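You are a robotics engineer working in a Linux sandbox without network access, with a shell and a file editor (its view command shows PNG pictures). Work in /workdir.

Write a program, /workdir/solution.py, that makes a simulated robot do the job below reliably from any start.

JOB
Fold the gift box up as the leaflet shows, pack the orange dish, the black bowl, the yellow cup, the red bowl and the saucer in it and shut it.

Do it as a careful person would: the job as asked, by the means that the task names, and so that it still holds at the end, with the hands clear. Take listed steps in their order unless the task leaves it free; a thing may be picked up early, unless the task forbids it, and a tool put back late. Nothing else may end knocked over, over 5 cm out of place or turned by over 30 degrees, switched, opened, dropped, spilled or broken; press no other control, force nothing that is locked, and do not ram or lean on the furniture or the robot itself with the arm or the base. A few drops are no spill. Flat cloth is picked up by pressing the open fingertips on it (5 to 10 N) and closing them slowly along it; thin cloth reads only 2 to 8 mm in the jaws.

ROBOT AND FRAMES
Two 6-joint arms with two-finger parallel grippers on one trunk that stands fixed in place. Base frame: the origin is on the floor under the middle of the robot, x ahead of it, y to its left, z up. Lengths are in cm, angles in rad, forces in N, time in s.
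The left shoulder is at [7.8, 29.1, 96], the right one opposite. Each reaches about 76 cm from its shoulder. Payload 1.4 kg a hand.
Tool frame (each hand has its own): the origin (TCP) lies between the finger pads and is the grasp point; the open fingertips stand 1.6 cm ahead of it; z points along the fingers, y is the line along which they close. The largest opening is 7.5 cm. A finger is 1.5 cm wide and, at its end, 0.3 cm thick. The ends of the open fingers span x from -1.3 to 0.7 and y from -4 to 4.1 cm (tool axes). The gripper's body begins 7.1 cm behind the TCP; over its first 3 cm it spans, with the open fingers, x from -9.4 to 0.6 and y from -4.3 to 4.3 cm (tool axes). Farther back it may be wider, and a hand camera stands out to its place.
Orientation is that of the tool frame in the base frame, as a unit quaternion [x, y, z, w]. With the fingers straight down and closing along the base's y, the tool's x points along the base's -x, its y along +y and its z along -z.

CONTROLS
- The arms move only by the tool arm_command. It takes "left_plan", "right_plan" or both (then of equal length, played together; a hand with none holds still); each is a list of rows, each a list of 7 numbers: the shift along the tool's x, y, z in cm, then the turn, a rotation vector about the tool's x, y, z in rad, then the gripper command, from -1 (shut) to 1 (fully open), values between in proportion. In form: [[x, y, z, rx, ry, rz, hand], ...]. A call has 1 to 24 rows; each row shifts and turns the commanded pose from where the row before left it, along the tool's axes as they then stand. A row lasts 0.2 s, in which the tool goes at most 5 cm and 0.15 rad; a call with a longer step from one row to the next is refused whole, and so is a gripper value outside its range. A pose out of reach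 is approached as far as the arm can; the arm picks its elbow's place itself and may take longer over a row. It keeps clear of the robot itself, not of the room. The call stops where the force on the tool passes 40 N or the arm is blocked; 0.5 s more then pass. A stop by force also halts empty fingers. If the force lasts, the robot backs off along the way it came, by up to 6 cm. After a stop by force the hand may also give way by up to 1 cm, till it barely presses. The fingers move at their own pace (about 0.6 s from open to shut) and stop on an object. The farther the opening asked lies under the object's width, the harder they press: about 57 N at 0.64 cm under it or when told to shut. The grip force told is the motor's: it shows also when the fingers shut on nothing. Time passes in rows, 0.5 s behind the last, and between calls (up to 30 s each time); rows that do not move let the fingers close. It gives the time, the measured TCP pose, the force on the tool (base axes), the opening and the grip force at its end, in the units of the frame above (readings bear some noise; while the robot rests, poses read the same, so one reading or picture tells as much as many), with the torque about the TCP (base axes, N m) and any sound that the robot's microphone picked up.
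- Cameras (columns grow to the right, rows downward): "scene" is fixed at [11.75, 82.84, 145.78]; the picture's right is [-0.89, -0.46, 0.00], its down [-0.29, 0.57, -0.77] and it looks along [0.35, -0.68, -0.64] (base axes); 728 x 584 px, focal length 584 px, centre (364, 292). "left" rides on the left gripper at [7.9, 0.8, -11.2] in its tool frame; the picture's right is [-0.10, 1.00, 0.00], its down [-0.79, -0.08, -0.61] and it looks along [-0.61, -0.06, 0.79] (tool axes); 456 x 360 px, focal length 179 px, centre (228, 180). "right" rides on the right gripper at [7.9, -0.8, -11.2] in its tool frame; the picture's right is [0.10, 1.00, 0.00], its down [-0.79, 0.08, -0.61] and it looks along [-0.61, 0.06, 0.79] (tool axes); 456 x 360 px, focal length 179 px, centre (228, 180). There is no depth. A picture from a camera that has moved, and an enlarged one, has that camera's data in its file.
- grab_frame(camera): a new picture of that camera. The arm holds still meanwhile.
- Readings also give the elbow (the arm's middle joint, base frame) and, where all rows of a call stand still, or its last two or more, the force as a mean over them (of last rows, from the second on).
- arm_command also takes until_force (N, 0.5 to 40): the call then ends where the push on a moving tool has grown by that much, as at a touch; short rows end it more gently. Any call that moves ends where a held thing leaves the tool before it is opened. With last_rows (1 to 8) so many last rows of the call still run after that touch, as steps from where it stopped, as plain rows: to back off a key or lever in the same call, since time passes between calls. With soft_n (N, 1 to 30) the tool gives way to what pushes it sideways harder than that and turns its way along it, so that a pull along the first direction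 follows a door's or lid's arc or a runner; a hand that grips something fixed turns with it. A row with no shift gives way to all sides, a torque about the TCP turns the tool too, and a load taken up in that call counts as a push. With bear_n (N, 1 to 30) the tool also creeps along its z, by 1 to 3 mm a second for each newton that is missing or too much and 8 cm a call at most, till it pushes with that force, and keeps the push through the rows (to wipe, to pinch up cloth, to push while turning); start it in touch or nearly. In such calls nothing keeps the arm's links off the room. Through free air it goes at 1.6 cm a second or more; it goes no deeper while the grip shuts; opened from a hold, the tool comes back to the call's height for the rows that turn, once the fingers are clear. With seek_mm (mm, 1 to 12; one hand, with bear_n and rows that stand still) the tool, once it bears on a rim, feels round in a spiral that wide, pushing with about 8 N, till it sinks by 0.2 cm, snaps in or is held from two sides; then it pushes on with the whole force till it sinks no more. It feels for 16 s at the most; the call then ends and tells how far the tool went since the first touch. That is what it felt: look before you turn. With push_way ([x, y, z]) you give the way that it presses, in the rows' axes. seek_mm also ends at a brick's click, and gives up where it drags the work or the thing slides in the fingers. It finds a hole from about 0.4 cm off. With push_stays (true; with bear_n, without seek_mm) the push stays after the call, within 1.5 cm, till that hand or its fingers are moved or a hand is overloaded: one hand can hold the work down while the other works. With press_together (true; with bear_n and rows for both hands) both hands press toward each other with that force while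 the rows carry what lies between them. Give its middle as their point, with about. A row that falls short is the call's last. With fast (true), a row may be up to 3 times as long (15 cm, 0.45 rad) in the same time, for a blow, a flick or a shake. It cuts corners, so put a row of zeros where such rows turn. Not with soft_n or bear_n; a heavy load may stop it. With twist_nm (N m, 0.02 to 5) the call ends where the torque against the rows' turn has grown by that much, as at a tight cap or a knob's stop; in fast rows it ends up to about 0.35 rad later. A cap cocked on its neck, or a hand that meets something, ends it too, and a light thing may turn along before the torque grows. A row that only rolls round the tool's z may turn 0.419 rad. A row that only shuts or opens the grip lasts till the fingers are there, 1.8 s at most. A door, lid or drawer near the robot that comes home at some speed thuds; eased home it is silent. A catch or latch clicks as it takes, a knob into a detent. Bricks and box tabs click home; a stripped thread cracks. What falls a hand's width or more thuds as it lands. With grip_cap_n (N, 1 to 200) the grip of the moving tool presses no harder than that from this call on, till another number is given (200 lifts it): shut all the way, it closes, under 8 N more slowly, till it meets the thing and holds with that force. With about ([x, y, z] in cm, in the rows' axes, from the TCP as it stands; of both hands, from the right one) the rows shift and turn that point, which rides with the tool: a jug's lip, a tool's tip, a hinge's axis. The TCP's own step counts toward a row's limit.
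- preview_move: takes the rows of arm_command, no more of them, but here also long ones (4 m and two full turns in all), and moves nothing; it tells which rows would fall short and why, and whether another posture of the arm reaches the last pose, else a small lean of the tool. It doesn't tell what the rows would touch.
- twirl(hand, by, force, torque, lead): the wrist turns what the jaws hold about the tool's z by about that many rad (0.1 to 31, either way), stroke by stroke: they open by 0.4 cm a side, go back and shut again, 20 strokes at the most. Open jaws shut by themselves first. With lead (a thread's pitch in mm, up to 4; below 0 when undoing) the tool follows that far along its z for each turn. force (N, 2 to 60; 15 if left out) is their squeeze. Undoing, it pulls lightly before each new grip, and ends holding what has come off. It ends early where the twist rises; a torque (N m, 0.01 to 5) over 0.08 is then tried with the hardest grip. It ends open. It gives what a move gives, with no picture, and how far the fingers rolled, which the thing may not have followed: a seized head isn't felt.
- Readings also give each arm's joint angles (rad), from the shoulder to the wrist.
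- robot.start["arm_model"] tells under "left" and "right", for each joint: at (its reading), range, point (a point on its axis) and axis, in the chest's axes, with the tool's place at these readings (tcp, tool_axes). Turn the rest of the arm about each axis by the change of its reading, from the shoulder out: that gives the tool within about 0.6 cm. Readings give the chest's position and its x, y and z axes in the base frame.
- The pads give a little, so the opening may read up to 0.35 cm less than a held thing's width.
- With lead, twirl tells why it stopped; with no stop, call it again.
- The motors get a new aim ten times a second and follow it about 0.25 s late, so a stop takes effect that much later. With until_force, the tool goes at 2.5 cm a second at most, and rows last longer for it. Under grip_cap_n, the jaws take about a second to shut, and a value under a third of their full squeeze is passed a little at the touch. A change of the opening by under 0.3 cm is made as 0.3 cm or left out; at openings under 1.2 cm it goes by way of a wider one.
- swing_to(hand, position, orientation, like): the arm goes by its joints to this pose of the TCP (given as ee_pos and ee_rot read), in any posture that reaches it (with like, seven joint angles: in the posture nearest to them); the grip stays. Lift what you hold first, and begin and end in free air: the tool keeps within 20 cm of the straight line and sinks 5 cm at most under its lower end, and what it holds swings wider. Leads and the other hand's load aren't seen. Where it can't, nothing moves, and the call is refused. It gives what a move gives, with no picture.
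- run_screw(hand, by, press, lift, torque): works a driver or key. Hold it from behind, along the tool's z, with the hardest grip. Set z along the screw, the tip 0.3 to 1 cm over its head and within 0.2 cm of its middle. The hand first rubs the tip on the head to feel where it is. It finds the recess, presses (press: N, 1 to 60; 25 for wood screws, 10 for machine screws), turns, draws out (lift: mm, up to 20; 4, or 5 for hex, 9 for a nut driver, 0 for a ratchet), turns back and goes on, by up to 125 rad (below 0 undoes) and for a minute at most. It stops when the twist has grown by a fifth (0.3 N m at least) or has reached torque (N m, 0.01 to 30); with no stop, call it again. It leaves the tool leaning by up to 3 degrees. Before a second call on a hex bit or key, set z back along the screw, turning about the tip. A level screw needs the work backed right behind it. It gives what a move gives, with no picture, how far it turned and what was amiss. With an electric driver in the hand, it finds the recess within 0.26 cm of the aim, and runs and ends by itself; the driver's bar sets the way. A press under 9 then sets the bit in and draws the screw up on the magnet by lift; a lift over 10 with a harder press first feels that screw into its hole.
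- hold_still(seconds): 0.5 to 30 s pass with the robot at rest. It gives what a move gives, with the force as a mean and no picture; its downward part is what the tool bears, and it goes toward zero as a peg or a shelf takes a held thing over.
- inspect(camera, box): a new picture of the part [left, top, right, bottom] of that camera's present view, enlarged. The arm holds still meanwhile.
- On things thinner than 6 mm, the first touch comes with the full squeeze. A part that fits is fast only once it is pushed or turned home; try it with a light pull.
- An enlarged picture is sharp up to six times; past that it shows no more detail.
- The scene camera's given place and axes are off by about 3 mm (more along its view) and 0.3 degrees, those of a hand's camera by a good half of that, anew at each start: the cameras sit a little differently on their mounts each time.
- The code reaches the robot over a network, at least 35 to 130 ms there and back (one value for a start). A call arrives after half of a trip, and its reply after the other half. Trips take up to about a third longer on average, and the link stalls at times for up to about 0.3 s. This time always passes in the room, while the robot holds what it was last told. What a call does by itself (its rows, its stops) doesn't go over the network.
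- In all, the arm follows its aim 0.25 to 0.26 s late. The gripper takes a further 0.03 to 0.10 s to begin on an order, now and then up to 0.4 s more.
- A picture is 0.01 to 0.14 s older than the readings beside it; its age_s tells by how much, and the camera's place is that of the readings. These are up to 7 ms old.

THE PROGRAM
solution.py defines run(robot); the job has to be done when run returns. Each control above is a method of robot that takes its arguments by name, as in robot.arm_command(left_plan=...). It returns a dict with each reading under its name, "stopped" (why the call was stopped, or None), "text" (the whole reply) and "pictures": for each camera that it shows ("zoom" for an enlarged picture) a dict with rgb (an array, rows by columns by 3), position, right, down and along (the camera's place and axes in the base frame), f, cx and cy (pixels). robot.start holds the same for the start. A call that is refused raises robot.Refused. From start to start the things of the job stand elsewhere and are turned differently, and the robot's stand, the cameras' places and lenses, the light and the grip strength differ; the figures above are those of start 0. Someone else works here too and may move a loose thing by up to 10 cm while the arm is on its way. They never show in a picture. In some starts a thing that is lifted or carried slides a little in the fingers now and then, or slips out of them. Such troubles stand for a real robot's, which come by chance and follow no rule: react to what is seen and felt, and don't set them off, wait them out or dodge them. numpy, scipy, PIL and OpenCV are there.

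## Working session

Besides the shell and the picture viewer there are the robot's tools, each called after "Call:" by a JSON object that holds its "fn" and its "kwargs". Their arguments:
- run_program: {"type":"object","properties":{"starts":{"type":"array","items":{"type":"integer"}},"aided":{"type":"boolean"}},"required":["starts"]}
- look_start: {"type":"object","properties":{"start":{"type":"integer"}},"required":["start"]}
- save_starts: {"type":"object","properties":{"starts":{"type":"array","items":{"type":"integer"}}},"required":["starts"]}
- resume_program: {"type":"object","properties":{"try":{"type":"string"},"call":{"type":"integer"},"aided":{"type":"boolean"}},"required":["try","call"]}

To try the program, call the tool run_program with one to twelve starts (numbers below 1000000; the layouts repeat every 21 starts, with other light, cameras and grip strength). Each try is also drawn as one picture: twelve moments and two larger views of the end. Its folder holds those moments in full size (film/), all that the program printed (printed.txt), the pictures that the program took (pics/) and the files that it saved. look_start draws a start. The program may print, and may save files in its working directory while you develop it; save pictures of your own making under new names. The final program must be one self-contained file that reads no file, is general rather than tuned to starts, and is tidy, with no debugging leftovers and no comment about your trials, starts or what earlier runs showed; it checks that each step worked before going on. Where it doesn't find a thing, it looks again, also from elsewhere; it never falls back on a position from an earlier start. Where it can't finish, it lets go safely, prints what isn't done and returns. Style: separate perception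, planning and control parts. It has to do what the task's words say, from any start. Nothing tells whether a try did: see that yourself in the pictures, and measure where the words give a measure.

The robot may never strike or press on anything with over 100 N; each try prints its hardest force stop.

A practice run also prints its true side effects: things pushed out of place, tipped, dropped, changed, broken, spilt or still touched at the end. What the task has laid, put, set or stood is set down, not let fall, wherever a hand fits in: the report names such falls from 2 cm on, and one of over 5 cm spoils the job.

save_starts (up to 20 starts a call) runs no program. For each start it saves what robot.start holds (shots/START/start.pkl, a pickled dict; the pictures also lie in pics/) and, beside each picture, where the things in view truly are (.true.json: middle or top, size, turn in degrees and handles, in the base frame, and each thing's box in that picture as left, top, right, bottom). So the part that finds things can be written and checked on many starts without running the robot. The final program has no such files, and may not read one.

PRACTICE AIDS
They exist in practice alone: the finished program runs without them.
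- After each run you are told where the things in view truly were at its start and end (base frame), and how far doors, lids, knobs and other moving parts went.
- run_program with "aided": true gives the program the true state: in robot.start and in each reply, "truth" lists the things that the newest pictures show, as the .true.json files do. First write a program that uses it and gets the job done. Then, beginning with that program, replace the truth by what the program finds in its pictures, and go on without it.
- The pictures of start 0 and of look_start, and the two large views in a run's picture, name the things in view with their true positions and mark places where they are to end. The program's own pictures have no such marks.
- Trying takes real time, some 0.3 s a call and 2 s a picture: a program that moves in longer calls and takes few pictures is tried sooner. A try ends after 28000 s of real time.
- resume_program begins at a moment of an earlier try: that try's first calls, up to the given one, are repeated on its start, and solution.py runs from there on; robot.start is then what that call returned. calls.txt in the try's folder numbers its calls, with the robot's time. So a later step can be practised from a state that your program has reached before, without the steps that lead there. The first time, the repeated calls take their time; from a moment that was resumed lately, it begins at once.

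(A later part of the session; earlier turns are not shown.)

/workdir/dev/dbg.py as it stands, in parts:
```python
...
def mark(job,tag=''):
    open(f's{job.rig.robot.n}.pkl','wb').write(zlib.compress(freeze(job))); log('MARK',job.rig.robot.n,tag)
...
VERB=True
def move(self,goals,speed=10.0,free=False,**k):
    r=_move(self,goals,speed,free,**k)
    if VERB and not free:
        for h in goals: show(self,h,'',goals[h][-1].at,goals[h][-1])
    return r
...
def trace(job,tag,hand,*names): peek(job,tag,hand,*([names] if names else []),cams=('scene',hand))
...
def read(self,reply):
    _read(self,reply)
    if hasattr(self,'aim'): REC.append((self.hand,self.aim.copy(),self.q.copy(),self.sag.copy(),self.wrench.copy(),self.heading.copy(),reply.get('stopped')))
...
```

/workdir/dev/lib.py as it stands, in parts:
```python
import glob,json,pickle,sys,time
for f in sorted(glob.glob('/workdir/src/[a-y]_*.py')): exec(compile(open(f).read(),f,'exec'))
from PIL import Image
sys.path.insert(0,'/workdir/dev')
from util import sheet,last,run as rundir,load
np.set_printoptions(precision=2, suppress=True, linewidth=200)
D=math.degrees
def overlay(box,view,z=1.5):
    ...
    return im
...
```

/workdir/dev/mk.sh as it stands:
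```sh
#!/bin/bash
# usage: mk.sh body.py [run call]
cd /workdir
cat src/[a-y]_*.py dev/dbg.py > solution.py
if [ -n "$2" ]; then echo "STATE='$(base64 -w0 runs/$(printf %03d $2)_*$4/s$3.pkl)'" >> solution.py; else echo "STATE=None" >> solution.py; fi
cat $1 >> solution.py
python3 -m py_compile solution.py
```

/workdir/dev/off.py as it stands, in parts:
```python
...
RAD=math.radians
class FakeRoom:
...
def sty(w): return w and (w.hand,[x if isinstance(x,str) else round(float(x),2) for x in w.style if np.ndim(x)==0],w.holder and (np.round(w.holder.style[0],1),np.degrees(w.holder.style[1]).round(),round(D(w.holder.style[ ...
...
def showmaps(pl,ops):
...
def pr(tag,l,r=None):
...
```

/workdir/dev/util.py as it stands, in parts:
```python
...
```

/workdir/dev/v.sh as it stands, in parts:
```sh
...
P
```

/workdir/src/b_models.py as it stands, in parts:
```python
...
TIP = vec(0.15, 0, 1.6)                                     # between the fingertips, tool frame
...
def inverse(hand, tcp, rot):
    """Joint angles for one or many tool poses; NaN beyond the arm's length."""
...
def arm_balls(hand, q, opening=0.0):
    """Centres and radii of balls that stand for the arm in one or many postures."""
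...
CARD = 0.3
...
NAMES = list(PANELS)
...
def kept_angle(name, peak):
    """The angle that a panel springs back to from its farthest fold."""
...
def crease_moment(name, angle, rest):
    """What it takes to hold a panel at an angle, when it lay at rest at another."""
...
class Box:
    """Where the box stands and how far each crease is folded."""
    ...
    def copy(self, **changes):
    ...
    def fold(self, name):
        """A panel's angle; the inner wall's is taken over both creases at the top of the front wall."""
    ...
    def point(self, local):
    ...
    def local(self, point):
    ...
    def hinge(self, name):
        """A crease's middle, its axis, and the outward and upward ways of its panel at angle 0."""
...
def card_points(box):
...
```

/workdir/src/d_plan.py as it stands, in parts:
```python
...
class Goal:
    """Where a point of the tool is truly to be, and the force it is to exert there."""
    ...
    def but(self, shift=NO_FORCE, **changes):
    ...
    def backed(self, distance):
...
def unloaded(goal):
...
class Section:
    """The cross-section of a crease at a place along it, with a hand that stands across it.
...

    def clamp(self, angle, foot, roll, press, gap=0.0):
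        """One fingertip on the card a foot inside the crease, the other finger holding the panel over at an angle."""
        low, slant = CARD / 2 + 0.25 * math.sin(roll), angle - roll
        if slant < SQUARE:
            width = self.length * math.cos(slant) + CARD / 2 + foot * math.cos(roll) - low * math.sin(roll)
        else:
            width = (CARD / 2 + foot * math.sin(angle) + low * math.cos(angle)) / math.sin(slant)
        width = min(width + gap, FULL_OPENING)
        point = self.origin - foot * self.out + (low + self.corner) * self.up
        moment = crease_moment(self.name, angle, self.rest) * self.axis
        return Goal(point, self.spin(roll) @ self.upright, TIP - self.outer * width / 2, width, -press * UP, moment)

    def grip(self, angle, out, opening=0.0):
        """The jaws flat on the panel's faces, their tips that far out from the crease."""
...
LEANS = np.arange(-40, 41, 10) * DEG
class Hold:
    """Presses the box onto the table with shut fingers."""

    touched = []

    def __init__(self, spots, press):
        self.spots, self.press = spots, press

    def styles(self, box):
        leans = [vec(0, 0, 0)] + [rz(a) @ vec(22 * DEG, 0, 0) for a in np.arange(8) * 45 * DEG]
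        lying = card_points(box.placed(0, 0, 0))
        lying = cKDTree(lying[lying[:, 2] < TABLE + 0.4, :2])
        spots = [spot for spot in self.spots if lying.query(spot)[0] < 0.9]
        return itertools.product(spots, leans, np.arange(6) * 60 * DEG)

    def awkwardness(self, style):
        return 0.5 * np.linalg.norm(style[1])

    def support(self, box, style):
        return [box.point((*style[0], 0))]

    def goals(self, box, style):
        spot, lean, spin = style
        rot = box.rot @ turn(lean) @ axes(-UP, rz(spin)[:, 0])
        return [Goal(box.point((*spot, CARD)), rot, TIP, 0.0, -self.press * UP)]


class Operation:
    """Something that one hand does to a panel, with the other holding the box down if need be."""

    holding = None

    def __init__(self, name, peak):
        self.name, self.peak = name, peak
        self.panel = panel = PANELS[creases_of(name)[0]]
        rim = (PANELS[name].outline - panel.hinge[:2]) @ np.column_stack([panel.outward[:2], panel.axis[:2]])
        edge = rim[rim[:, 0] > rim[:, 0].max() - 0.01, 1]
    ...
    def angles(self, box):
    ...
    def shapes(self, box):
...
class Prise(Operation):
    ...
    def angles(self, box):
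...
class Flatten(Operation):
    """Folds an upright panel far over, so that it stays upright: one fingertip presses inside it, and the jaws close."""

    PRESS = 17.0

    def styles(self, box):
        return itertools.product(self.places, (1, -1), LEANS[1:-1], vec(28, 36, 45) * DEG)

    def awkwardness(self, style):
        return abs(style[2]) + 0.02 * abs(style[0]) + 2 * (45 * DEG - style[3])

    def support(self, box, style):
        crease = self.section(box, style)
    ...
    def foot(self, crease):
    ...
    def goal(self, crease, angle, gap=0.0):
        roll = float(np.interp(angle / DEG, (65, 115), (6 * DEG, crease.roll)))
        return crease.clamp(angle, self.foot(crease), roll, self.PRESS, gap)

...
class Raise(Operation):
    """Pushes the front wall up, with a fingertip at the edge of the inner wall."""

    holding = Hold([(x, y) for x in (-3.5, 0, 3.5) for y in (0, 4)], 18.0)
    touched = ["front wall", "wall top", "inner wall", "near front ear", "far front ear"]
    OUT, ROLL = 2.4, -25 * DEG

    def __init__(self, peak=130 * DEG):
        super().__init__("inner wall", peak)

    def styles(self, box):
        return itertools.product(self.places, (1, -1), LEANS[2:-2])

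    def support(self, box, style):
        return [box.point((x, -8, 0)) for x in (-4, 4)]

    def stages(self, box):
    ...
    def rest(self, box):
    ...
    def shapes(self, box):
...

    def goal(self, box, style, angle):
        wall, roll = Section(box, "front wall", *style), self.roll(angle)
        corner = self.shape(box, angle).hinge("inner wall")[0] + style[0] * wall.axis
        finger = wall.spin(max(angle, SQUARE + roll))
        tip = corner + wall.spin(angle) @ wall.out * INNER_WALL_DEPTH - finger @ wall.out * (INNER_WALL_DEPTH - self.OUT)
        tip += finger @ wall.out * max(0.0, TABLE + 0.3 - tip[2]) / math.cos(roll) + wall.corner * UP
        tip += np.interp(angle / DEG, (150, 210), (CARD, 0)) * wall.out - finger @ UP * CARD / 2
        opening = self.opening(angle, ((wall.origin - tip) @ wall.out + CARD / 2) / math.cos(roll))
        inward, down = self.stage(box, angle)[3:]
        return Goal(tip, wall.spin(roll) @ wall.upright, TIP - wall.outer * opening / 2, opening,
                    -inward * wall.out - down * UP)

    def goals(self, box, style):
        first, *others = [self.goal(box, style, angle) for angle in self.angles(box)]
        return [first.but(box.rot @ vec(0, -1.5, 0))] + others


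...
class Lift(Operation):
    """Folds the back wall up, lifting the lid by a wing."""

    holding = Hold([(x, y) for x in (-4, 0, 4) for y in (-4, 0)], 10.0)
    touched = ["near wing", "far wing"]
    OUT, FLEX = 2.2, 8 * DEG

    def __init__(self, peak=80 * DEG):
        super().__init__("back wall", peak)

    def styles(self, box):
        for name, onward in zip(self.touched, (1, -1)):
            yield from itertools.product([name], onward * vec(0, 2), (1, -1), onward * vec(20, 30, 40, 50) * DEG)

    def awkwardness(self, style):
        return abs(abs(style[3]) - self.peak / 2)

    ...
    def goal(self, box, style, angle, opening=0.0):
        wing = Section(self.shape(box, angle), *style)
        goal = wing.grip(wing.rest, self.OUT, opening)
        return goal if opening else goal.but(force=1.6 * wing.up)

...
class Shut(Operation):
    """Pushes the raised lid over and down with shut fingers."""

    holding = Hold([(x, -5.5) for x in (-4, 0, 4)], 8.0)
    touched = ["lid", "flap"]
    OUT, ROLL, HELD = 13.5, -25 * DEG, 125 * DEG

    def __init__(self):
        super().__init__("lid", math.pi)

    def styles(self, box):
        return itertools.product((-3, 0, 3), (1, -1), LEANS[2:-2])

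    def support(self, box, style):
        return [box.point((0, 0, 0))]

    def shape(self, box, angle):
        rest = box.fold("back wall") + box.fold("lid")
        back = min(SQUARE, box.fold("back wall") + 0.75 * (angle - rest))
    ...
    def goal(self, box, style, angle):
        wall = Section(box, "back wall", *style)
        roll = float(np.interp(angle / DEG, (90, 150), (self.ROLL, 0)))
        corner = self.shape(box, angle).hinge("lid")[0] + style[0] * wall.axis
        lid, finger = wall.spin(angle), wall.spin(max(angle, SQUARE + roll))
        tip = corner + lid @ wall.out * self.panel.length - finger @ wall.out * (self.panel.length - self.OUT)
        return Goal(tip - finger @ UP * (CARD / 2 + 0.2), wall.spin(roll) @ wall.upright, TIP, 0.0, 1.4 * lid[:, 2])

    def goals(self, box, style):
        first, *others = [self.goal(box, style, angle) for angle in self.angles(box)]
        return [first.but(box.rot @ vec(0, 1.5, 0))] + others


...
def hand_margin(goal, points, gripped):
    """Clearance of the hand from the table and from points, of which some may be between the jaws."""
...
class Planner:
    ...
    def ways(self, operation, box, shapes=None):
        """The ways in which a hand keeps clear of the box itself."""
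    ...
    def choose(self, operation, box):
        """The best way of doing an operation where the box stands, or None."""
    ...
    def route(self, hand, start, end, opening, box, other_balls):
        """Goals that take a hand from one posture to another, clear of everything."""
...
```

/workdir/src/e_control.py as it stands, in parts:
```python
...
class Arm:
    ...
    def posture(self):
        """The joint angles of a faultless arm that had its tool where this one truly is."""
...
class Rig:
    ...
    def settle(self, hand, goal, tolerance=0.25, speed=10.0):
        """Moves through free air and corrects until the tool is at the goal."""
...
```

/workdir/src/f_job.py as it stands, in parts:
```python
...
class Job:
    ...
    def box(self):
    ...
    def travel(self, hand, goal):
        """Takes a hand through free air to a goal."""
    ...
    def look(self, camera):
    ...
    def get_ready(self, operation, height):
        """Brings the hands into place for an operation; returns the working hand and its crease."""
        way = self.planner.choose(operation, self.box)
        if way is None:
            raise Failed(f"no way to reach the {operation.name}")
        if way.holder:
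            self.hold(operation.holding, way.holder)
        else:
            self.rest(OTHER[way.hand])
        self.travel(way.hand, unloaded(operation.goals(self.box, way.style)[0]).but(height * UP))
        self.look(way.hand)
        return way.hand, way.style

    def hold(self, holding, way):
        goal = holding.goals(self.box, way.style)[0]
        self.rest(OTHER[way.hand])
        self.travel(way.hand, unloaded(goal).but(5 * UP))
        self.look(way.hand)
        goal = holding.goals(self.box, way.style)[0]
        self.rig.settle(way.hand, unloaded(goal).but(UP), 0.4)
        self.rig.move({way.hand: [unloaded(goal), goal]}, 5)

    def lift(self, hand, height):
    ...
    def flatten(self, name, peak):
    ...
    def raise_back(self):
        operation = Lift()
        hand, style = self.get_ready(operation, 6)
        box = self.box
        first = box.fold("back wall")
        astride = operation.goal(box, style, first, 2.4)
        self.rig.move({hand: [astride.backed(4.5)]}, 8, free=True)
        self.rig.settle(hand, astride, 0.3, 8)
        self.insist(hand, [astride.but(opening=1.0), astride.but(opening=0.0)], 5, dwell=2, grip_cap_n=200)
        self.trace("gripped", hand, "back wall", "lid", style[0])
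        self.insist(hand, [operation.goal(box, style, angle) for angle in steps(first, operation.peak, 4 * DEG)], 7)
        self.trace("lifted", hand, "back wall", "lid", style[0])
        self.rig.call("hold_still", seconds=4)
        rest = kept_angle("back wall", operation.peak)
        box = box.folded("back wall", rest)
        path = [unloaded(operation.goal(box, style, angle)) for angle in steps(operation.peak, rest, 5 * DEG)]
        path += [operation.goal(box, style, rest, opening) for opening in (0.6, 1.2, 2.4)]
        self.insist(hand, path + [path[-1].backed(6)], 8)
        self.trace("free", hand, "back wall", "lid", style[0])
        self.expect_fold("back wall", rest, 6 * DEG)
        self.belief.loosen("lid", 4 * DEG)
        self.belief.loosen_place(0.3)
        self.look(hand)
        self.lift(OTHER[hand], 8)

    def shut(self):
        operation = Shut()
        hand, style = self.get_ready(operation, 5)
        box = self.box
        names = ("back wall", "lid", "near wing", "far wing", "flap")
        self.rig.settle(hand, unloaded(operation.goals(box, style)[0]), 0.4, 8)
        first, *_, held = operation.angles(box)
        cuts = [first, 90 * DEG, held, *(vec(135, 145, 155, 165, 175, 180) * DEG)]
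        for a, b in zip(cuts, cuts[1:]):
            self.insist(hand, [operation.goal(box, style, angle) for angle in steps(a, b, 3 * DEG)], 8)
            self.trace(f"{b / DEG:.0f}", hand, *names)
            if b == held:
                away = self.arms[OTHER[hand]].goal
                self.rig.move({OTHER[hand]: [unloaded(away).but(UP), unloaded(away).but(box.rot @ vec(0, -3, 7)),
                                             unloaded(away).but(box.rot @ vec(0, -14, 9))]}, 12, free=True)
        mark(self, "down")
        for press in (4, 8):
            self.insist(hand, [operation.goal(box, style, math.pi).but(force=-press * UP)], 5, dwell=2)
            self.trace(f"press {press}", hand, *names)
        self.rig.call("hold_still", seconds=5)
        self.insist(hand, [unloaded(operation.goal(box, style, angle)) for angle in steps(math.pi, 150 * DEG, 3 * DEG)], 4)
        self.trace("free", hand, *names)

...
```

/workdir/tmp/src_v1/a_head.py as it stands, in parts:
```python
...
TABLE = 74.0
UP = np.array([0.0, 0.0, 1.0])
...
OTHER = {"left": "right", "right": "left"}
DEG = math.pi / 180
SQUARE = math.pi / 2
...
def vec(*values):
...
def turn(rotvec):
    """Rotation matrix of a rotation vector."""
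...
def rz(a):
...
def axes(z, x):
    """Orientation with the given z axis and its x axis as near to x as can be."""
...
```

```bash
cd /workdir && python3 - <<'P'
s=open('src/d_plan.py').read()
s=s.replace('''class Operation:
    """Something''','''class Steady(Hold):
    """Keeps the box from sliding and tipping, with the front wall between the jaws."""

    touched = ["front wall", "wall top", "inner wall", "near front ear", "far front ear"]

    def __init__(self):
        super().__init__([(x, -8.33) for x in (-4, 0, 4)], 8.0)

    def styles(self, box):
        return itertools.product(self.spots, [vec(0, lean, 0) for lean in LEANS], (0, math.pi))

    def goals(self, box, style):
        spot, lean, spin = style
        rot = box.rot @ turn(lean) @ axes(-UP, rz(spin)[:, 0])
        return [Goal(box.point((*spot, 3.4)), rot, TIP, 0.0, -self.press * UP)]


class Operation:
    """Something''')
s=s.replace("holding = Hold([(x, y) for x in (-4, 0, 4) for y in (-4, 0)], 10.0)","holding = Steady()")
s=s.replace("holding = Hold([(x, -5.5) for x in (-4, 0, 4)], 8.0)","holding = Steady()")
s=s.replace("def __init__(self, peak=80 * DEG):\n        super().__init__(\"back wall\", peak)","def __init__(self, peak=40 * DEG):\n        super().__init__(\"back wall\", peak)")
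s=s.replace("OUT, ROLL, HELD = 13.5, -25 * DEG, 125 * DEG","OUT, HELD = 13.5, 115 * DEG")
s=s.replace('''        return itertools.product((-3, 0, 3), (1, -1), LEANS[2:-2])

    def support(self, box, style):
        return [box.point((0, 0, 0))]

    def shape(self, box, angle):
        rest''','''        return itertools.product((-3, 0, 3), (1, -1), LEANS[1:-1], vec(-30, -45) * DEG)

    def support(self, box, style):
        return [box.point((0, 0, 0))]

    def shape(self, box, angle):
        rest''')
s=s.replace("roll = float(np.interp(angle / DEG, (90, 150), (self.ROLL, 0)))","roll = float(np.interp(angle / DEG, (110, 170), (wall.roll, wall.roll / 3)))")
open('src/d_plan.py','w').write(s)
s=open('src/f_job.py').read()
s=s.replace('''        goal = holding.goals(self.box, way.style)[0]
        self.rest(OTHER[way.hand])
        self.travel(way.hand, unloaded(goal).but(5 * UP))
        self.look(way.hand)
        goal = holding.goals(self.box, way.style)[0]
        self.rig.settle(way.hand, unloaded(goal).but(UP), 0.4)
        self.rig.move({way.hand: [unloaded(goal), goal]}, 5)
''','''        goal = holding.goals(self.box, way.style)[0]
        self.rest(OTHER[way.hand])
        self.travel(way.hand, unloaded(goal).but(5 * UP, opening=holding.opening))
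        self.look(way.hand)
        goal = holding.goals(self.box, way.style)[0]
        self.rig.settle(way.hand, unloaded(goal).but(holding.hover * UP, opening=holding.opening), 0.4)
        self.rig.move({way.hand: [unloaded(goal)] * 3 + [goal]}, 5, grip_cap_n=200)
''')
s=s.replace('''                self.rig.move({OTHER[hand]: [unloaded(away).but(UP), unloaded(away).but(box.rot @ vec(0, -3, 7)),
                                             unloaded(away).but(box.rot @ vec(0, -14, 9))]}, 12, free=True)''','''                away = unloaded(away)
                self.rig.move({OTHER[hand]: [away, *[away.but(opening=o) for o in (1.2, 1.6, 2.0)],
                                             away.but(3.2 * UP, opening=2.0),
                                             away.but(box.rot @ vec(0, -12, 6), opening=2.0)]}, 8, free=True)
                self.trace("alone", hand, *names)''')
open('src/f_job.py','w').write(s)
s=open('src/d_plan.py').read()
s=s.replace('''    touched = []

    def __init__(self, spots, press):''','''    touched = []
    opening, hover = 0.0, 1.0

    def __init__(self, spots, press):''')
s=s.replace('''"near front ear", "far front ear"]

    def __init__(self):
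        super().__init__([(x, -8.33)''','''"near front ear", "far front ear"]
    opening, hover = 2.6, 0.0

    def __init__(self):
        super().__init__([(x, -8.33)''')
open('src/d_plan.py','w').write(s)
P
cat > tmp/t7.py <<'P'
exec(open('/workdir/dev/off.py').read())
pl=Planner(FakeRoom(23))
b=Box(39.6,-15.2,RAD(-3)).copy(**{n:SQUARE for n in NAMES[1:] if n not in('back wall','lid')})
print(sty(pl.choose(Lift(),b)), len(pl.ways(Lift(),b)))
b2=b.copy(**{'back wall':RAD(17)})
print(sty(pl.choose(Shut(),b2)), len(pl.ways(Shut(),b2)), len(pl.ways(Shut().holding,b2,Shut().shapes(b2))))
for tag,m in showmaps(pl,[(Lift(),b),(Shut(),b2)]): pr(tag,m['left'],m['right'])
P
python3 tmp/t7.py
```

```text
('left', ['near wing', 2.0, 1.0, 0.7], (array([-4. , -8.3]), array([0., 0., 0.]), 180)) 40
('left', [0.0, -1.0, 0.0, -0.79], (array([-4. , -8.3]), array([0., 0., 0.]), 180)) 136 80
Lift back wall 40
32 ++LLLLLLLL +LLLLLLLLL LLLLLLLLLL LLLLLLLLLL LLLL+++...
35 ++LLLLLLLL LLLLLLLLLL LLLLLLLLLL LLLLLLLLL+ LLLLLLLLLL
38 ++++LLLLL. LLLLLLLLLL LLLLLLLLLL LLLLLLLL++ LLLLLLLLLB
41 ++++LLLLL. LLLLLLLLLL LLLLLLLLLL LLLLLLLLLL LLLLLLLLBR
44 ++++LLLL.. ++LLLLLLL. LLLLLLLLL+ LLLLLLLLL+ LLLLLLLLRR
47 ...+LLL... ++LLLLLL.. LLLLLLLLL. LLLLLLLLL+ LLLLLLLLRR
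50 ....LL.... +LLLLLL... LLLLLLLL.. LLLLLLLL++ LLLLLLLLRR
53 .......... +LLLLL.... LLLLLLL... LLLLLLL.++ LLLLLLLRRR
Shut lid 180
32 LLLLLLLLLL LLLLLLLLLL LLLLLLLLLB .......... ..........
35 LLLLLLLLLL LLLLLLLLLL LLLLLLLLLB LLLLLLLLLL ..........
38 LLLLLLLLLL LLLLLLLLLL LLLLLLLLLB LLLLLLLLLL ..........
41 LLLLLLLLLL LLLLLLLLLL LLLLLLLLLL LLLLLLLLBB .........+
44 ..LLLLLLLL LLLLLLLLLL LLLLLLLLLL LLLLLLLLBB LLLLLLLLLL
47 ....LLLLL. LLLLLLLLLL LLLLLLLLLL LLLLLLLLBB LLLLLLLBBB
50 .......... LLLLLLLLLL LLLLLLLLLL LLLLLLLLBB LLLLLLBBBB
53 .......... .LLLLLLLL. LLLLLLLLLL LLLLLLLLLB LLLLLLBBBB
```

```bash
cd /workdir && cat > tmp/e25.py <<'P'
CHEAT=True; VERB=False
def main(job):
    job.flatten('near wing',RAD(150)); mark(job,'flat')
    job.raise_back(); mark(job,'back')
    job.shut(); mark(job,'shut')
P
dev/mk.sh tmp/e25.py 50 477
```

```text
(no output)
```

Call:
{"fn": "resume_program", "kwargs": {"try": "050_start10", "call": 477, "aided": true}}

```text
start 10: the program ran to its end; ended at 896 s after 66 calls; force stops 0; side effects: none; picture: runs/051_start10/film.png
truly, at the start (base frame, cm): gift box middle [40.1, -16.2, 74.1], turned 5.0 degrees; orange dish middle [41.8, -42.2, 74.9], turned -41.0 degrees; gift box inside top [40.1, -16.0, 74.3], turned 5.0 degrees; black bowl middle [30.1, -39.9, 75.0], turned -173.0 degrees; yellow cup middle [54.6, -53.0, 75.1], turned 9.0 degrees; red bowl middle [59.4, 13.5, 75.0], turned -95.0 degrees; saucer middle [48.7, 35.3, 74.8], turned -85.0 degrees; gift box lid flap middle [37.4, 15.9, 74.1], turned to 0.0 degrees (shut 90.0, open 0.0); gift box left front ear middle [30.4, -28.3, 74.1], turned to -0.0 degrees (shut 90.0, open 0.0); gift box left lid wing middle [28.6, 5.2, 74.1],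 turned to 0.0 degrees (shut 90.0, open 0.0); gift box lid middle [38.3, 5.7, 74.1], turned to 0.0 degrees (shut 90.0, open 0.0); gift box inner wall middle [41.5, -33.1, 74.1], turned to -0.0 degrees (shut 90.0, open 0.0); gift box right lid wing middle [47.9, 6.8, 74.1], turned to 0.0 degrees (shut 90.0, open 0.0); gift box wall top middle [41.3, -30.3, 74.1], turned to -0.0 degrees (shut 90.0, open 0.0); gift box front wall middle [41.0, -27.4, 74.1], turned to -0.0 degrees (shut 90.0, open 0.0)
truly, at the end (base frame, cm): gift box middle [39.0, -15.0, 74.1], turned -2.0 degrees; orange dish middle [41.8, -42.2, 74.9], turned -41.0 degrees; gift box inside top [39.0, -14.8, 74.3], turned -2.0 degrees; black bowl middle [30.1, -39.9, 75.0], turned -173.0 degrees; yellow cup middle [54.6, -53.0, 75.1], turned 9.0 degrees; red bowl middle [59.4, 13.5, 75.0], turned -95.0 degrees; saucer middle [48.7, 35.3, 74.8], turned -85.0 degrees; gift box wall top middle [38.7, -23.4, 79.3], turned to 85.8 degrees (shut 90.0, open 0.0); gift box inner wall middle [38.7, -23.0, 76.8], turned to 93.4 degrees (shut 90.0, open 0.0); gift box front wall middle [38.7, -23.7, 76.7], turned to 89.5 degrees (shut 90.0, open 0.0); gift box left side middle [30.9, -14.7, 76.7], turned to 90.5 degrees (shut 90.0, open 0.0); gift box right side middle [47.2, -15.3, 76.7], turned to 89.3 degrees (shut 90.0, open 0.0); gift box left front ear middle [33.5, -23.2, 76.7], turned to 89.6 degrees (shut 90.0, open 0.0); gift box left back ear middle [34.0, -6.3, 76.7], turned to 86.2 degrees (shut 90.0, open 0.0); gift box right back ear middle [44.6, -6.6, 76.7], turned to 84.3 degrees (shut 90.0, open 0.0); gift box back wall middle [39.4, -3.8, 74.5], turned to 7.7 degrees (shut 90.0, open 0.0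)
truly, parts that move: gift box lid flap turns from 90 (shut) to 0 (open) degrees: 0 at the start, 0 to 157.2 on the way, 108.6 at the end; gift box left front ear turns from 90 (shut) to 0 (open) degrees: -0 at the start, -0 to 89.6 on the way, 89.6 at the end; gift box left lid wing turns from 90 (shut) to 0 (open) degrees: 0 at the start, 0 to 136.5 on the way, 79.9 at the end; gift box lid turns from 90 (shut) to 0 (open) degrees: 0 at the start, -1.6 to 14.9 on the way, 1.9 at the end; gift box inner wall turns from 90 (shut) to 0 (open) degrees: -0 at the start, -0 to 93.8 on the way, 93.4 at the end; gift box right lid wing turns from 90 (shut) to 0 (open) degrees: 0 at the start, 0 to 142.6 on the way, 82.9 at the end; gift box wall top turns from 90 (shut) to 0 (open) degrees: -0 at the start, -0 to 90.1 on the way, 85.8 at the end; gift box front wall turns from 90 (shut) to 0 (open) degrees: -0 at the start, -0 to 90.5 on the way, 89.5 at the end
```

```bash
cd /workdir && sed -i "s/^def short(n): .*/def short(n): return 'Fw' if n=='far wing' else ''.join(w[0] for w in n.split()) if ' ' in n else n/" dev/dbg.py; Q=1 dev/v.sh 4
```

```text
 choose Flatten near wing ('left', [1.43, 1.0, 0.17, 0.49], None) 0.6s
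479 t810 look sh0.92/143/14 box 39.6,-15.2,-3/39.6,-15.2,-3 flap 90/92 nw 67/70 fw 80/83
  483 t813 landed nw 70 [39.6, -15.2, 74.2] -3.0 0 S0 o7.40 [-3.2 23.4  0.3] [-3.1 23.4  0.5] [  0.   0. -18.]
  486 t817 closed nw 107 [39.5, -15.1, 74.2] -3.0 0 S0 o4.64 [-3.4 23.5  0.3] [-3.1 23.4  0.5] [ -1.  -0. -18.]
  489 t819 closed nw 121 [39.5, -15.1, 74.2] -3.0 0 S1 o3.60 [-3.6 23.5  0.3] [-3.1 23.4  0.5] [ -1.   0. -18.]
  492 t821 closed nw 136 [39.5, -15.1, 74.2] -3.0 0 S0 o2.69 [-4.  23.6  0.3] [-3.1 23.4  0.5] [  0.   0. -16.]
  496 t830 free nw 80 [39.5, -15.1, 74.2] -3.0 0 S0 o6.78 [-2.1 24.   6.1] [-1.7 24.3  6.2] [1. 1. 0.]
497 t830 look sh0.89/165/4 box 39.4,-15.1,-2/39.5,-15.1,-3 flap 90/92 nw 76/80 fw 80/83
   CHEAT ['near wing'] True
MARK 497 flat
 choose Lift back wall ('left', ['near wing', 2.0, 1.0, 0.52], (array([-4. , -8.3]), array([0., 0., 0.]), 180)) 0.4s
500 t838 look sh0.93/128/4 box 39.5,-15.1,-3/39.5,-15.1,-3 flap 93 nw 80/80
504 t845 look sh0.92/191/11 box 39.4,-15.2,-2/39.5,-15.3,-2 flap 93/92 nw 80/80 fw 82
  510 t849 gripped bw -0 lid 0 nw 80 [39.5, -15.3, 74.2] -3.0 0 S56 o0.20 [-8.1 23.9  2.6] [-8.1 24.   2.4] [ 0. -0. -0.]
  513 t852 lifted lid 15 nw 79 [39.5, -15.3, 74.2] -2.0 0 S56 o0.20 [-8.2 17.6 12.5] [-8.1 17.7 12.5] [-0. -1.  2.]
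  517 t860 free lid 2 nw 80 [39.5, -15.3, 74.1] -2.0 0 S0 o2.43 [-9.3 23.7 12.6] [-9.  23.8 12.8] [-1.  1.  5.]
518 t860 look sh0.91/159/4 box 39.5,-15.2,-2/39.5,-15.3,-2 bw 10 lid 3/2 flap 93/92 nw 80/80 fw 82
MARK 519 back
 choose Shut lid ('left', [0.0, -1.0, 0.0, -0.79], (array([-4. , -8.3]), array([0., 0., 0.]), 180)) 1.0s
522 t870 look sh0.91/115/3 box 39.3,-15.1,-2/39.2,-15.0,-3 bw 10/10 lid 3 flap 93 nw 80/80 fw 82
526 t876 look sh0.82/174/2 box 39.3,-15.1,-2/39.2,-15.1,-2 tilt1 bw 9 lid 4/1 flap 93/86 nw 80/80 fw 82/83
   CHEAT ['inner wall', 'flap'] True
  531 t886 90 bw 8 nw 80 [39.1, -15.2, 74.2] -2.0 0 S39 o0.00 [-0.6 10.1 18.3] [ 0.  10.8 18.4] [0. 3. 2.]
  534 t888 115 bw 8 [39.1, -15.2, 74.2] -2.0 0 S39 o0.00 [-0.7  3.2 17. ] [ 0.   3.4 17.6] [0. 1. 2.]
  537 t892 alone bw 8 [39.0, -15.0, 74.1] -2.0 0 S39 o0.00 [-0.7  3.1 17. ] [ 0.   3.4 17.6] [0. 2. 2.]
  540 t894 135 bw 8 [39.0, -15.0, 74.1] -2.0 0 S39 o0.00 [-0.6 -1.  14. ] [-0.  -0.6 15. ] [0. 2. 2.]
  543 t896 145 bw 8 [39.0, -15.0, 74.1] -2.0 0 S39 o0.00 [-0.7 -2.2 11.9] [-0.  -2.2 13.3] [-0.  4.  6.]
^^^^^^^^^^^^^^^^^^^^^^^^^^^^^^^^^^^^^^^^^^^^^^^^^^^^^^^^^^^^^
  File "solution.py", line 1770, in insist
    if self.rig.move(goals, speed, **options):
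       ~~~~~~~~~~~~~^^^^^^^^^^^^^^^^^^^^^^^^^
  File "solution.py", line 2095, in move
    r=_move(self,goals,speed,free,**k)
  File "solution.py", line 1647, in move
    aims = arm.aims(path, speed * 0.2, min(0.13, speed * 0.025))
  File "solution.py", line 1560, in aims
    q_next, lag_next = self.joints_for(goal, q)
                       ~~~~~~~~~~~~~~~^^^^^^^^^
  File "solution.py", line 1541, in joints_for
    raise Failed(f"the {self.hand} hand can't reach {np.round(goal.point)}")
sol.Failed: the left hand can't reach [ 39. -18.  86.]
```

```bash
cd /workdir && python3 - <<'P'
s=open('src/d_plan.py').read()
s=s.replace("OUT, FLEX = 2.2, 8 * DEG","OUT, FLEX = 2.2, 14 * DEG")
s=s.replace("def __init__(self, peak=40 * DEG):\n        super().__init__(\"back wall\", peak)","def __init__(self, peak=46 * DEG):\n        super().__init__(\"back wall\", peak)")
s=s.replace("onward * vec(20, 30, 40, 50) * DEG)","onward * vec(20, 30, 40, 50) * DEG, (1.0, 0.6))")
s=s.replace("return abs(abs(style[3]) - self.peak / 2)","return abs(abs(style[3]) - self.peak / 2) + 1 - style[4]")
s=s.replace('''        wing = Section(self.shape(box, angle), *style)
        goal = wing.grip(wing.rest, self.OUT, opening)
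''','''        name, along, flip, lean, follow = style
        shape = self.shape(box, angle)
        lag = (1 - follow) * (shape.fold("back wall") + shape.fold("lid"))
        wing = Section(shape, name, along, flip, lean + math.copysign(lag, lean))
        goal = wing.grip(wing.rest, self.OUT, opening)
''')
s=s.replace("(110, 170), (wall.roll, wall.roll / 3)))","(110, 170), (wall.roll, wall.roll)))")
s=s.replace('''    def styles(self, box):
        return itertools.product(self.places, (1, -1), LEANS)

    def awkwardness(self, style):
        return abs(style[2]) + 0.02 * abs(style[0])
''','''    def styles(self, box):
        return itertools.product(self.places, (1, -1), LEANS)

    def awkwardness(self, style):
        return abs(style[2]) + 0.02 * abs(style[0])

    def ready(self, goal, distance):
        """Where the hand waits before its first goal."""
        return unloaded(goal).but(distance * UP)
''')
s=s.replace('''        return [first.but(box.rot @ vec(0, 1.5, 0))] + others
''','''        return [first.but(-1.2 * first.force / 1.4)] + others

    def ready(self, goal, distance):
        return unloaded(goal).backed(distance)
''')
s=s.replace('''    def clamp(self, angle, foot, roll, press, gap=0.0):''','''    def clamp(self, angle, foot, roll, press, thrust, gap=0.0):''')
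s=s.replace('''TIP - self.outer * width / 2, width, -press * UP, moment)''','''TIP - self.outer * width / 2, width,
                    -press * UP - thrust * self.out, moment)''')
s=s.replace('''        return crease.clamp(angle, self.foot(crease), roll, self.PRESS, gap)''','''        thrust = self.THRUST * crease_moment(self.name, angle, crease.rest) / self.panel.strength
        return crease.clamp(angle, self.foot(crease), roll, self.PRESS, thrust, gap)''')
s=s.replace("    PRESS = 17.0\n","    PRESS, THRUST = 18.0, 3.5\n")
open('src/d_plan.py','w').write(s)
s=open('src/f_job.py').read()
s=s.replace("unloaded(operation.goals(self.box, way.style)[0]).but(height * UP))","operation.ready(operation.goals(self.box, way.style)[0], height))")
s=s.replace("astride.but(opening=0.0)], 5, dwell=2, grip_cap_n=200)","astride.but(opening=0.0)], 5, dwell=4, grip_cap_n=16)")
s=s.replace('''        rest = kept_angle("back wall", operation.peak)
''','''        rest = kept_angle("back wall", operation.peak - 4 * DEG)
''')
open('src/f_job.py','w').write(s)
P
cat > tmp/e25.py <<'P'
CHEAT=True; VERB=False
def main(job):
    job.flatten('near wing',RAD(150)); mark(job,'flat')
    job.raise_back(); mark(job,'back')
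    job.shut(); mark(job,'shut')
P
dev/mk.sh tmp/e25.py 50 477
```

```text
(no output)
```

Call:
{"fn": "resume_program", "kwargs": {"try": "050_start10", "call": 477, "aided": true}}

```text
start 10: the program ran to its end; ended at 921 s after 89 calls; force stops 0; side effects: none; picture: runs/052_start10/film.png
truly, at the start (base frame, cm): gift box middle [40.1, -16.2, 74.1], turned 5.0 degrees; orange dish middle [41.8, -42.2, 74.9], turned -41.0 degrees; gift box inside top [40.1, -16.0, 74.3], turned 5.0 degrees; black bowl middle [30.1, -39.9, 75.0], turned -173.0 degrees; yellow cup middle [54.6, -53.0, 75.1], turned 9.0 degrees; red bowl middle [59.4, 13.5, 75.0], turned -95.0 degrees; saucer middle [48.7, 35.3, 74.8], turned -85.0 degrees; gift box lid flap middle [37.4, 15.9, 74.1], turned to 0.0 degrees (shut 90.0, open 0.0); gift box left front ear middle [30.4, -28.3, 74.1], turned to -0.0 degrees (shut 90.0, open 0.0); gift box left lid wing middle [28.6, 5.2, 74.1], turned to 0.0 degrees (shut 90.0, open 0.0); gift box lid middle [38.3, 5.7, 74.1], turned to 0.0 degrees (shut 90.0, open 0.0); gift box inner wall middle [41.5, -33.1, 74.1], turned to -0.0 degrees (shut 90.0, open 0.0); gift box right lid wing middle [47.9, 6.8, 74.1], turned to 0.0 degrees (shut 90.0, open 0.0); gift box wall top middle [41.3, -30.3, 74.1], turned to -0.0 degrees (shut 90.0, open 0.0); gift box front wall middle [41.0, -27.4, 74.1], turned to -0.0 degrees (shut 90.0, open 0.0)
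truly, at the end (base frame, cm): gift box middle [38.3, -43.3, 74.1], turned -3.0 degrees; orange dish middle [41.0, -54.7, 74.9], turned -48.0 degrees; gift box inside top [38.3, -43.1, 74.3], turned -3.0 degrees; black bowl middle [27.7, -46.8, 75.0], turned 134.0 degrees; yellow cup middle [54.6, -53.0, 75.1], turned 9.0 degrees; red bowl middle [59.4, 13.5, 75.0], turned -95.0 degrees; saucer middle [48.7, 35.3, 74.8], turned -85.0 degrees; gift box lid flap middle [39.4, -18.6, 89.3], turned to 73.5 degrees (shut 90.0, open 0.0); gift box lid middle [39.2, -24.1, 82.2], turned to 5.8 degrees (shut 90.0, open 0.0); gift box left back ear middle [33.4, -34.6, 76.7], turned to 86.6 degrees (shut 90.0, open 0.0); gift box left lid wing middle [31.4, -24.7, 83.9], turned to 88.8 degrees (shut 90.0, open 0.0); gift box back wall middle [38.8, -32.5, 75.6], turned to 33.6 degrees (shut 90.0, open 0.0); gift box left side middle [30.2, -42.9, 76.7], turned to 90.6 degrees (shut 90.0, open 0.0); gift box right lid wing middle [47.1, -25.4, 83.9], turned to 82.8 degrees (shut 90.0, open 0.0); gift box right back ear middle [44.0, -34.9, 76.7], turned to 84.7 degrees (shut 90.0, open 0.0); gift box right side middle [46.5, -43.6, 76.7], turned to 89.4 degrees (shut 90.0, open 0.0)
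truly, parts that move: gift box lid flap turns from 90 (shut) to 0 (open) degrees: 0 at the start, 0 to 92.1 on the way, 73.5 at the end; gift box left front ear turns from 90 (shut) to 0 (open) degrees: -0 at the start, -0 to 89.8 on the way, 89.6 at the end; gift box left lid wing turns from 90 (shut) to 0 (open) degrees: 0 at the start, 0 to 151.8 on the way, 88.8 at the end; gift box lid turns from 90 (shut) to 0 (open) degrees: 0 at the start, -1.8 to 23.4 on the way, 5.8 at the end; gift box inner wall turns from 90 (shut) to 0 (open) degrees: -0 at the start, -0 to 92 on the way, 92 at the end; gift box right lid wing turns from 90 (shut) to 0 (open) degrees: 0 at the start, 0 to 83 on the way, 82.8 at the end; gift box wall top turns from 90 (shut) to 0 (open) degrees: -0 at the start, -0 to 91 on the way, 87.2 at the end; gift box front wall turns from 90 (shut) to 0 (open) degrees: -0 at the start, -0 to 90.5 on the way, 89.4 at the end
```

```bash
cd /workdir && Q=1 dev/v.sh 4
```

```text
 choose Flatten near wing ('right', [3.25, -1.0, -0.52, 0.49], None) 0.6s
480 t815 look sh0.95/72/2 box 39.4,-14.9,-3/39.6,-15.2,-3 flap 88/92 nw 67/70 Fw 80/83
  486 t820 landed nw 70 [39.6, -15.2, 74.2] -3.0 0 S0 o7.45 [-2.8 25.6  0.9] [-3.1 25.2  0.6] [  0.   1. -20.]
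  489 t824 closed nw 114 [39.6, -15.2, 74.2] -3.0 0 S0 o4.51 [-3.  25.3  0.8] [-3.1 25.2  0.7] [  2.   0. -18.]
  492 t826 closed nw 132 [39.6, -15.2, 74.2] -3.0 0 S0 o3.59 [-3.1 25.2  0.8] [-3.1 25.2  0.7] [  3.   0. -18.]
  495 t828 closed nw 152 [39.6, -15.2, 74.2] -3.0 0 S0 o2.53 [-3.2 25.2  0.8] [-3.1 25.2  0.7] [  3.   1. -20.]
  499 t837 free nw 89 [39.6, -15.1, 74.1] -3.0 0 S0 o6.72 [-2.  23.   5.9] [-1.8 22.7  5.8] [ 0. -0. -0.]
500 t837 look sh0.95/76/1 box 39.5,-14.9,-3/39.6,-15.1,-3 flap 88/92 nw 85/89 Fw 80/83
   CHEAT ['flap'] True
MARK 500 flat
 choose Lift back wall ('left', ['near wing', 0.0, 1.0, 0.52, 0.6], (array([-4. , -8.3]), array([0., 0., 0.]), 180)) 0.6s
502 t843 look sh0.92/144/7 box 39.6,-15.2,-3/39.6,-15.1,-3 flap 92 nw 89/89 Fw 82
506 t850 look sh0.93/169/17 box 39.5,-15.3,-3/39.3,-15.4,-3 flap 92/92 nw 89/89 Fw 82
  511 t855 gripped bw -0 lid -0 nw 89 [39.3, -15.4, 74.2] -3.0 0 S20 o0.26 [-7.9 22.3  2.5] [-7.7 22.   2.4] [ 1. -2. -3.]
  514 t859 lifted bw 44 lid 3 nw 89 [39.2, -15.5, 74.3] -2.0 1 S19 o0.26 [-8.2 15.7 12. ] [-7.7 14.4 12.1] [ 0. -4.  3.]
  518 t868 free lid -1 nw 89 [39.3, -15.5, 74.1] -2.0 0 S0 o2.41 [-8.2 22.4 12.2] [-7.8 22.4 12.3] [-0.  1.  4.]
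519 t868 look sh0.91/172/4 box 39.3,-15.3,-2/39.3,-15.5,-2 bw 14 flap 92/92 nw 89/89 Fw 82
MARK 520 back
 choose Shut lid ('left', [0.0, -1.0, 0.0, -0.79], (array([-4. , -8.3]), array([0., 0., 0.]), 180)) 0.9s
523 t876 look sh0.87/121/11 box 39.2,-15.4,-2/39.2,-15.6,-4 bw 15/15 flap 92 nw 89/89 Fw 82
527 t883 look sh0.74/124/2 box 39.2,-15.4,-2/39.0,-15.6,-3 bw 14 flap 92/72 nw 89/89 Fw 82/83
   CHEAT ['flap'] True
  532 t892 90 bw 78 lid 10 nw 89 Fw 83 flap 73 [39.0, -15.6, 74.2] -3.0 0 S0 o0.02 [-0.5 10.4 18.2] [-0.  10.5 18.5] [0. 1. 2.]
  535 t894 115 bw 90 lid 23 nw 89 Fw 83 flap 73 [39.0, -15.6, 74.2] -3.0 1 S0 o0.02 [-0.7  3.5 16.9] [ 0.   3.3 17.6] [ 0. -0.  1.]
  538 t899 alone lid 9 nw 89 Fw 83 flap 73 [39.0, -30.3, 74.2] -3.0 0 S0 o0.02 [-0.7  3.5 17. ] [ 0.   3.3 17.6] [ 0. -0.  2.]
  541 t901 135 bw 58 lid 10 nw 89 Fw 83 flap 73 [38.9, -31.1, 74.1] -2.0 0 S0 o0.02 [-0.8 -0.2 13.8] [ 0.  -0.6 15. ] [0. 1. 2.]
  544 t902 145 bw 58 lid 10 nw 89 Fw 83 flap 73 [39.0, -32.0, 74.1] -3.0 0 S0 o0.02 [-0.6 -1.7 11.9] [-0.  -2.2 13.3] [ 0. -0.  1.]
  547 t904 155 bw 51 lid 10 nw 89 Fw 83 flap 73 [38.7, -35.2, 74.1] -4.0 0 S0 o0.02 [-0.4 -2.9 10.2] [ 0.  -3.4 11.3] [ 0. -1.  0.]
  550 t905 165 bw 43 lid 8 nw 89 Fw 83 flap 73 [38.6, -38.8, 74.1] -3.0 0 S0 o0.02 [-0.4 -3.6  8.1] [ 0.  -4.3  9.1] [ 0. -1.  0.]
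  553 t907 175 bw 34 lid 7 nw 89 Fw 83 flap 73 [38.4, -41.6, 74.1] -3.0 0 S0 o0.02 [-0.5 -3.9  5.5] [ 0.  -4.8  6.8] [ 0. -1.  0.]
  556 t908 180 bw 31 lid 6 nw 89 Fw 83 flap 73 [38.4, -42.6, 74.2] -3.0 0 S0 o0.02 [-0.6 -3.8  4.2] [ 0.  -4.8  5.6] [ 1. -1.  0.]
MARK 556 down
  559 t909 press 4 bw 30 lid 6 nw 89 Fw 83 flap 73 [38.4, -42.6, 74.2] -3.0 0 S0 o0.02 [-0.5 -3.7  4.1] [ 0.  -4.8  5.6] [ 0. -1. -2.]
  562 t911 press 8 bw 28 lid 5 nw 89 Fw 83 flap 74 [38.3, -43.3, 74.1] -3.0 0 S0 o0.02 [-1.5 -1.7  0.3] [ 0.  -4.8  5.6] [-0. -1. -2.]
  566 t921 free bw 34 lid 6 nw 89 Fw 83 flap 74 [38.3, -43.3, 74.1] -3.0 0 S0 o0.02 [-0.3 -2.7 11.6] [ 0.  -2.9 12.3] [0. 1. 1.]
MARK 566 shut
```

```bash
cd /workdir && cat >> dev/off.py <<'P'
import types,zlib
_m=sys.modules.setdefault('sol',types.ModuleType('sol'))
for _k,_v in list(globals().items()):
    if isinstance(_v,type): setattr(_m,_k,_v)
def state(run,n): return pickle.loads(zlib.decompress(open(glob.glob(f'/workdir/runs/{run:03d}_*/s{n}.pkl')[0],'rb').read()))[2]
P
cat > tmp/t8.py <<'P'
exec(open('/workdir/dev/off.py').read())
job=state(52,520); box=job.box; arm=job.arms['left']; other=job.arms['right']
pts=card_points(box); pts=pts[pts[:,2]>TABLE+.6]
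def chk(q0,goal):
    r=job.planner.route('left',q0,inverse('left',goal.tcp,goal.rot),goal.opening,box,arm_balls('right',other.posture(),other.opening))
    for g in r: 
        m=hand_margin(g,pts,np.zeros(len(pts),bool)); c,rad=arm_balls('left',inverse('left',g.tcp,g.rot),g.opening)
        print(box.local(g.point).round(1),round(m,1),round((cKDTree(pts).query(c)[0]-rad).min(),1),end=' | ')
    print()
rest=Goal(vec(27, 44, TABLE + 24), axes(-UP, (-1, 0, 0)), TIP, 3.0)
chk(arm.posture(),rest)
op=Shut(); g=op.ready(op.goals(box,(0,-1,0,RAD(-45)))[0],5)
chk(inverse('left',rest.tcp,rest.rot),g)
P
python3 tmp/t8.py
```

```text
[-7.5 22.6 12. ] 1.5 3.5 | [-6.4 25.  12.7] 1.5 3.4 | [-5.4 27.4 13.3] 1.5 3.4 | [-4.6 29.8 14. ] 1.5 4.3 | [-4.1 32.3 14.6] 1.5 5.9 | [-3.8 34.8 15.3] 1.5 7.9 | [-3.6 37.2 16. ] 1.5 10.1 | [-3.7 39.7 16.7] 1.5 12.3 | [-4.  42.  17.4] 1.5 14.6 | [-4.5 44.4 18.1] 1.5 16.7 | [-5.2 46.6 18.8] 1.5 18.8 | [-6.  48.8 19.5] 1.5 20.9 | [-7.  50.8 20.3] 1.5 23.0 | [-8.2 52.7 21. ] 1.5 25.0 | [-9.5 54.5 21.7] 1.5 27.0 | [-10.9  56.1  22.5] 1.5 29.0 | [-12.5  57.6  23.2] 1.5 30.8 | [-14.1  58.9  24. ] 1.5 31.5 | [-14.1  58.9  24. ] 1.5 31.5 | 
[-14.1  58.9  24. ] 1.5 31.5 | [-11.2  57.1  21.9] 1.5 31.1 | [-8.5 54.9 19.9] 1.5 28.2 | [-6.1 52.5 17.9] 1.5 25.2 | [-4.1 49.8 15.9] 1.5 22.1 | [-2.4 46.9 14. ] 1.5 18.9 | [-1.1 43.9 12.3] 1.5 15.5 | [-0.2 40.8 10.5] 1.5 12.1 | [ 0.3 37.6  8.9] 1.5 8.7 | [ 0.3 34.5  7.4] 1.5 5.2 | [-0.  31.4  6. ] 1.5 1.9 | [-0.  31.4  6. ] 1.5 1.9 | 
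```

```bash
cd /workdir && python3 - <<'P'
s=open('src/d_plan.py').read()
a=s.index('    def goal(self, box, style, angle):\n        wall = Section(box, "back wall"'); b=s.index('    def ready(self, goal, distance):\n        return unloaded(goal).backed')
s=s[:a]+'''    def goal(self, box, style, angle):
        """One finger behind the lid, the other ahead of the flap, where it keeps the box from sliding away."""
        wall = Section(box, "back wall", *style)
        corner = self.shape(box, angle).hinge("flap")[0] + style[0] * wall.axis
        finger = wall.spin(max(angle, SQUARE + wall.roll))
        opening = float(np.interp(angle / DEG, (85, 110), (5.6, 3.2)))
        caged = np.interp(angle, (self.HELD - 10 * DEG, self.HELD), (0, 1))
        force = 1.5 * (1 - caged) * wall.spin(angle)[:, 2] - caged * 1.4 / max(0.35, -math.cos(angle)) * UP
        return Goal(corner - finger @ (self.BITE * wall.out + CARD / 2 * UP), wall.spin(wall.roll) @ wall.upright,
                    TIP + wall.outer * opening / 2, opening, force)

    def goals(self, box, style):
        first, *others = [self.goal(box, style, angle) for angle in self.angles(box)]
        return [first.but(-0.8 * first.force / 1.5)] + others + [self.goal(box, style, a * DEG) for a in (145, 180)]

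'''+s[b:]
s=s.replace("OUT, HELD = 13.5, 115 * DEG","BITE, HELD = 2.6, 115 * DEG")
s=s.replace("LEANS[1:-1], vec(-30, -45) * DEG)","LEANS[1:-1], vec(-25, -33, -40) * DEG)")
open('src/d_plan.py','w').write(s)
P
cat > tmp/t7.py <<'P'
exec(open('/workdir/dev/off.py').read())
job=state(52,520); b2=job.box; pl=job.planner
print(sty(pl.choose(Shut(),b2)), len(pl.ways(Shut(),b2)), len(pl.ways(Shut().holding,b2,Shut().shapes(b2))))
for tag,m in showmaps(pl,[(Shut(),b2)]): pr(tag,m['left'],m['right'])
P
python3 tmp/t7.py
```

```text
None 150 80
Shut lid 180
32 LLLLLLLLLL LLLLLLLLLL LLLLLLLLLB .......... ..........
35 LLLLLLLLLL LLLLLLLLLL LLLLLLLLLB LLLLLLLLL. ..........
38 LLLLLLLLLL LLLLLLLLLL LLLLLLLLBB LLLLLLLLBR ..........
41 LLLLLLLLLL LLLLLLLLLL LLLLLLLLBB LLLLLLLLBR ......L+L.
44 LLLLLLLLLL LLLLLLLLLL LLLLLLLLLB LLLLLLLBBR LLLLLLLLRR
47 .LLLLLLLL. LLLLLLLLL. LLLLLLLLLR LLLLLLLBBR LLLLLLBBRR
50 ...LLLL... LLLLLLLLL. LLLLLLLLL. LLLLLLLBRR LLLLLBBRRR
53 .......... LLLLLLLL.. LLLLLLLL.. LLLLLLLLRR LLLLLBBRRR
```

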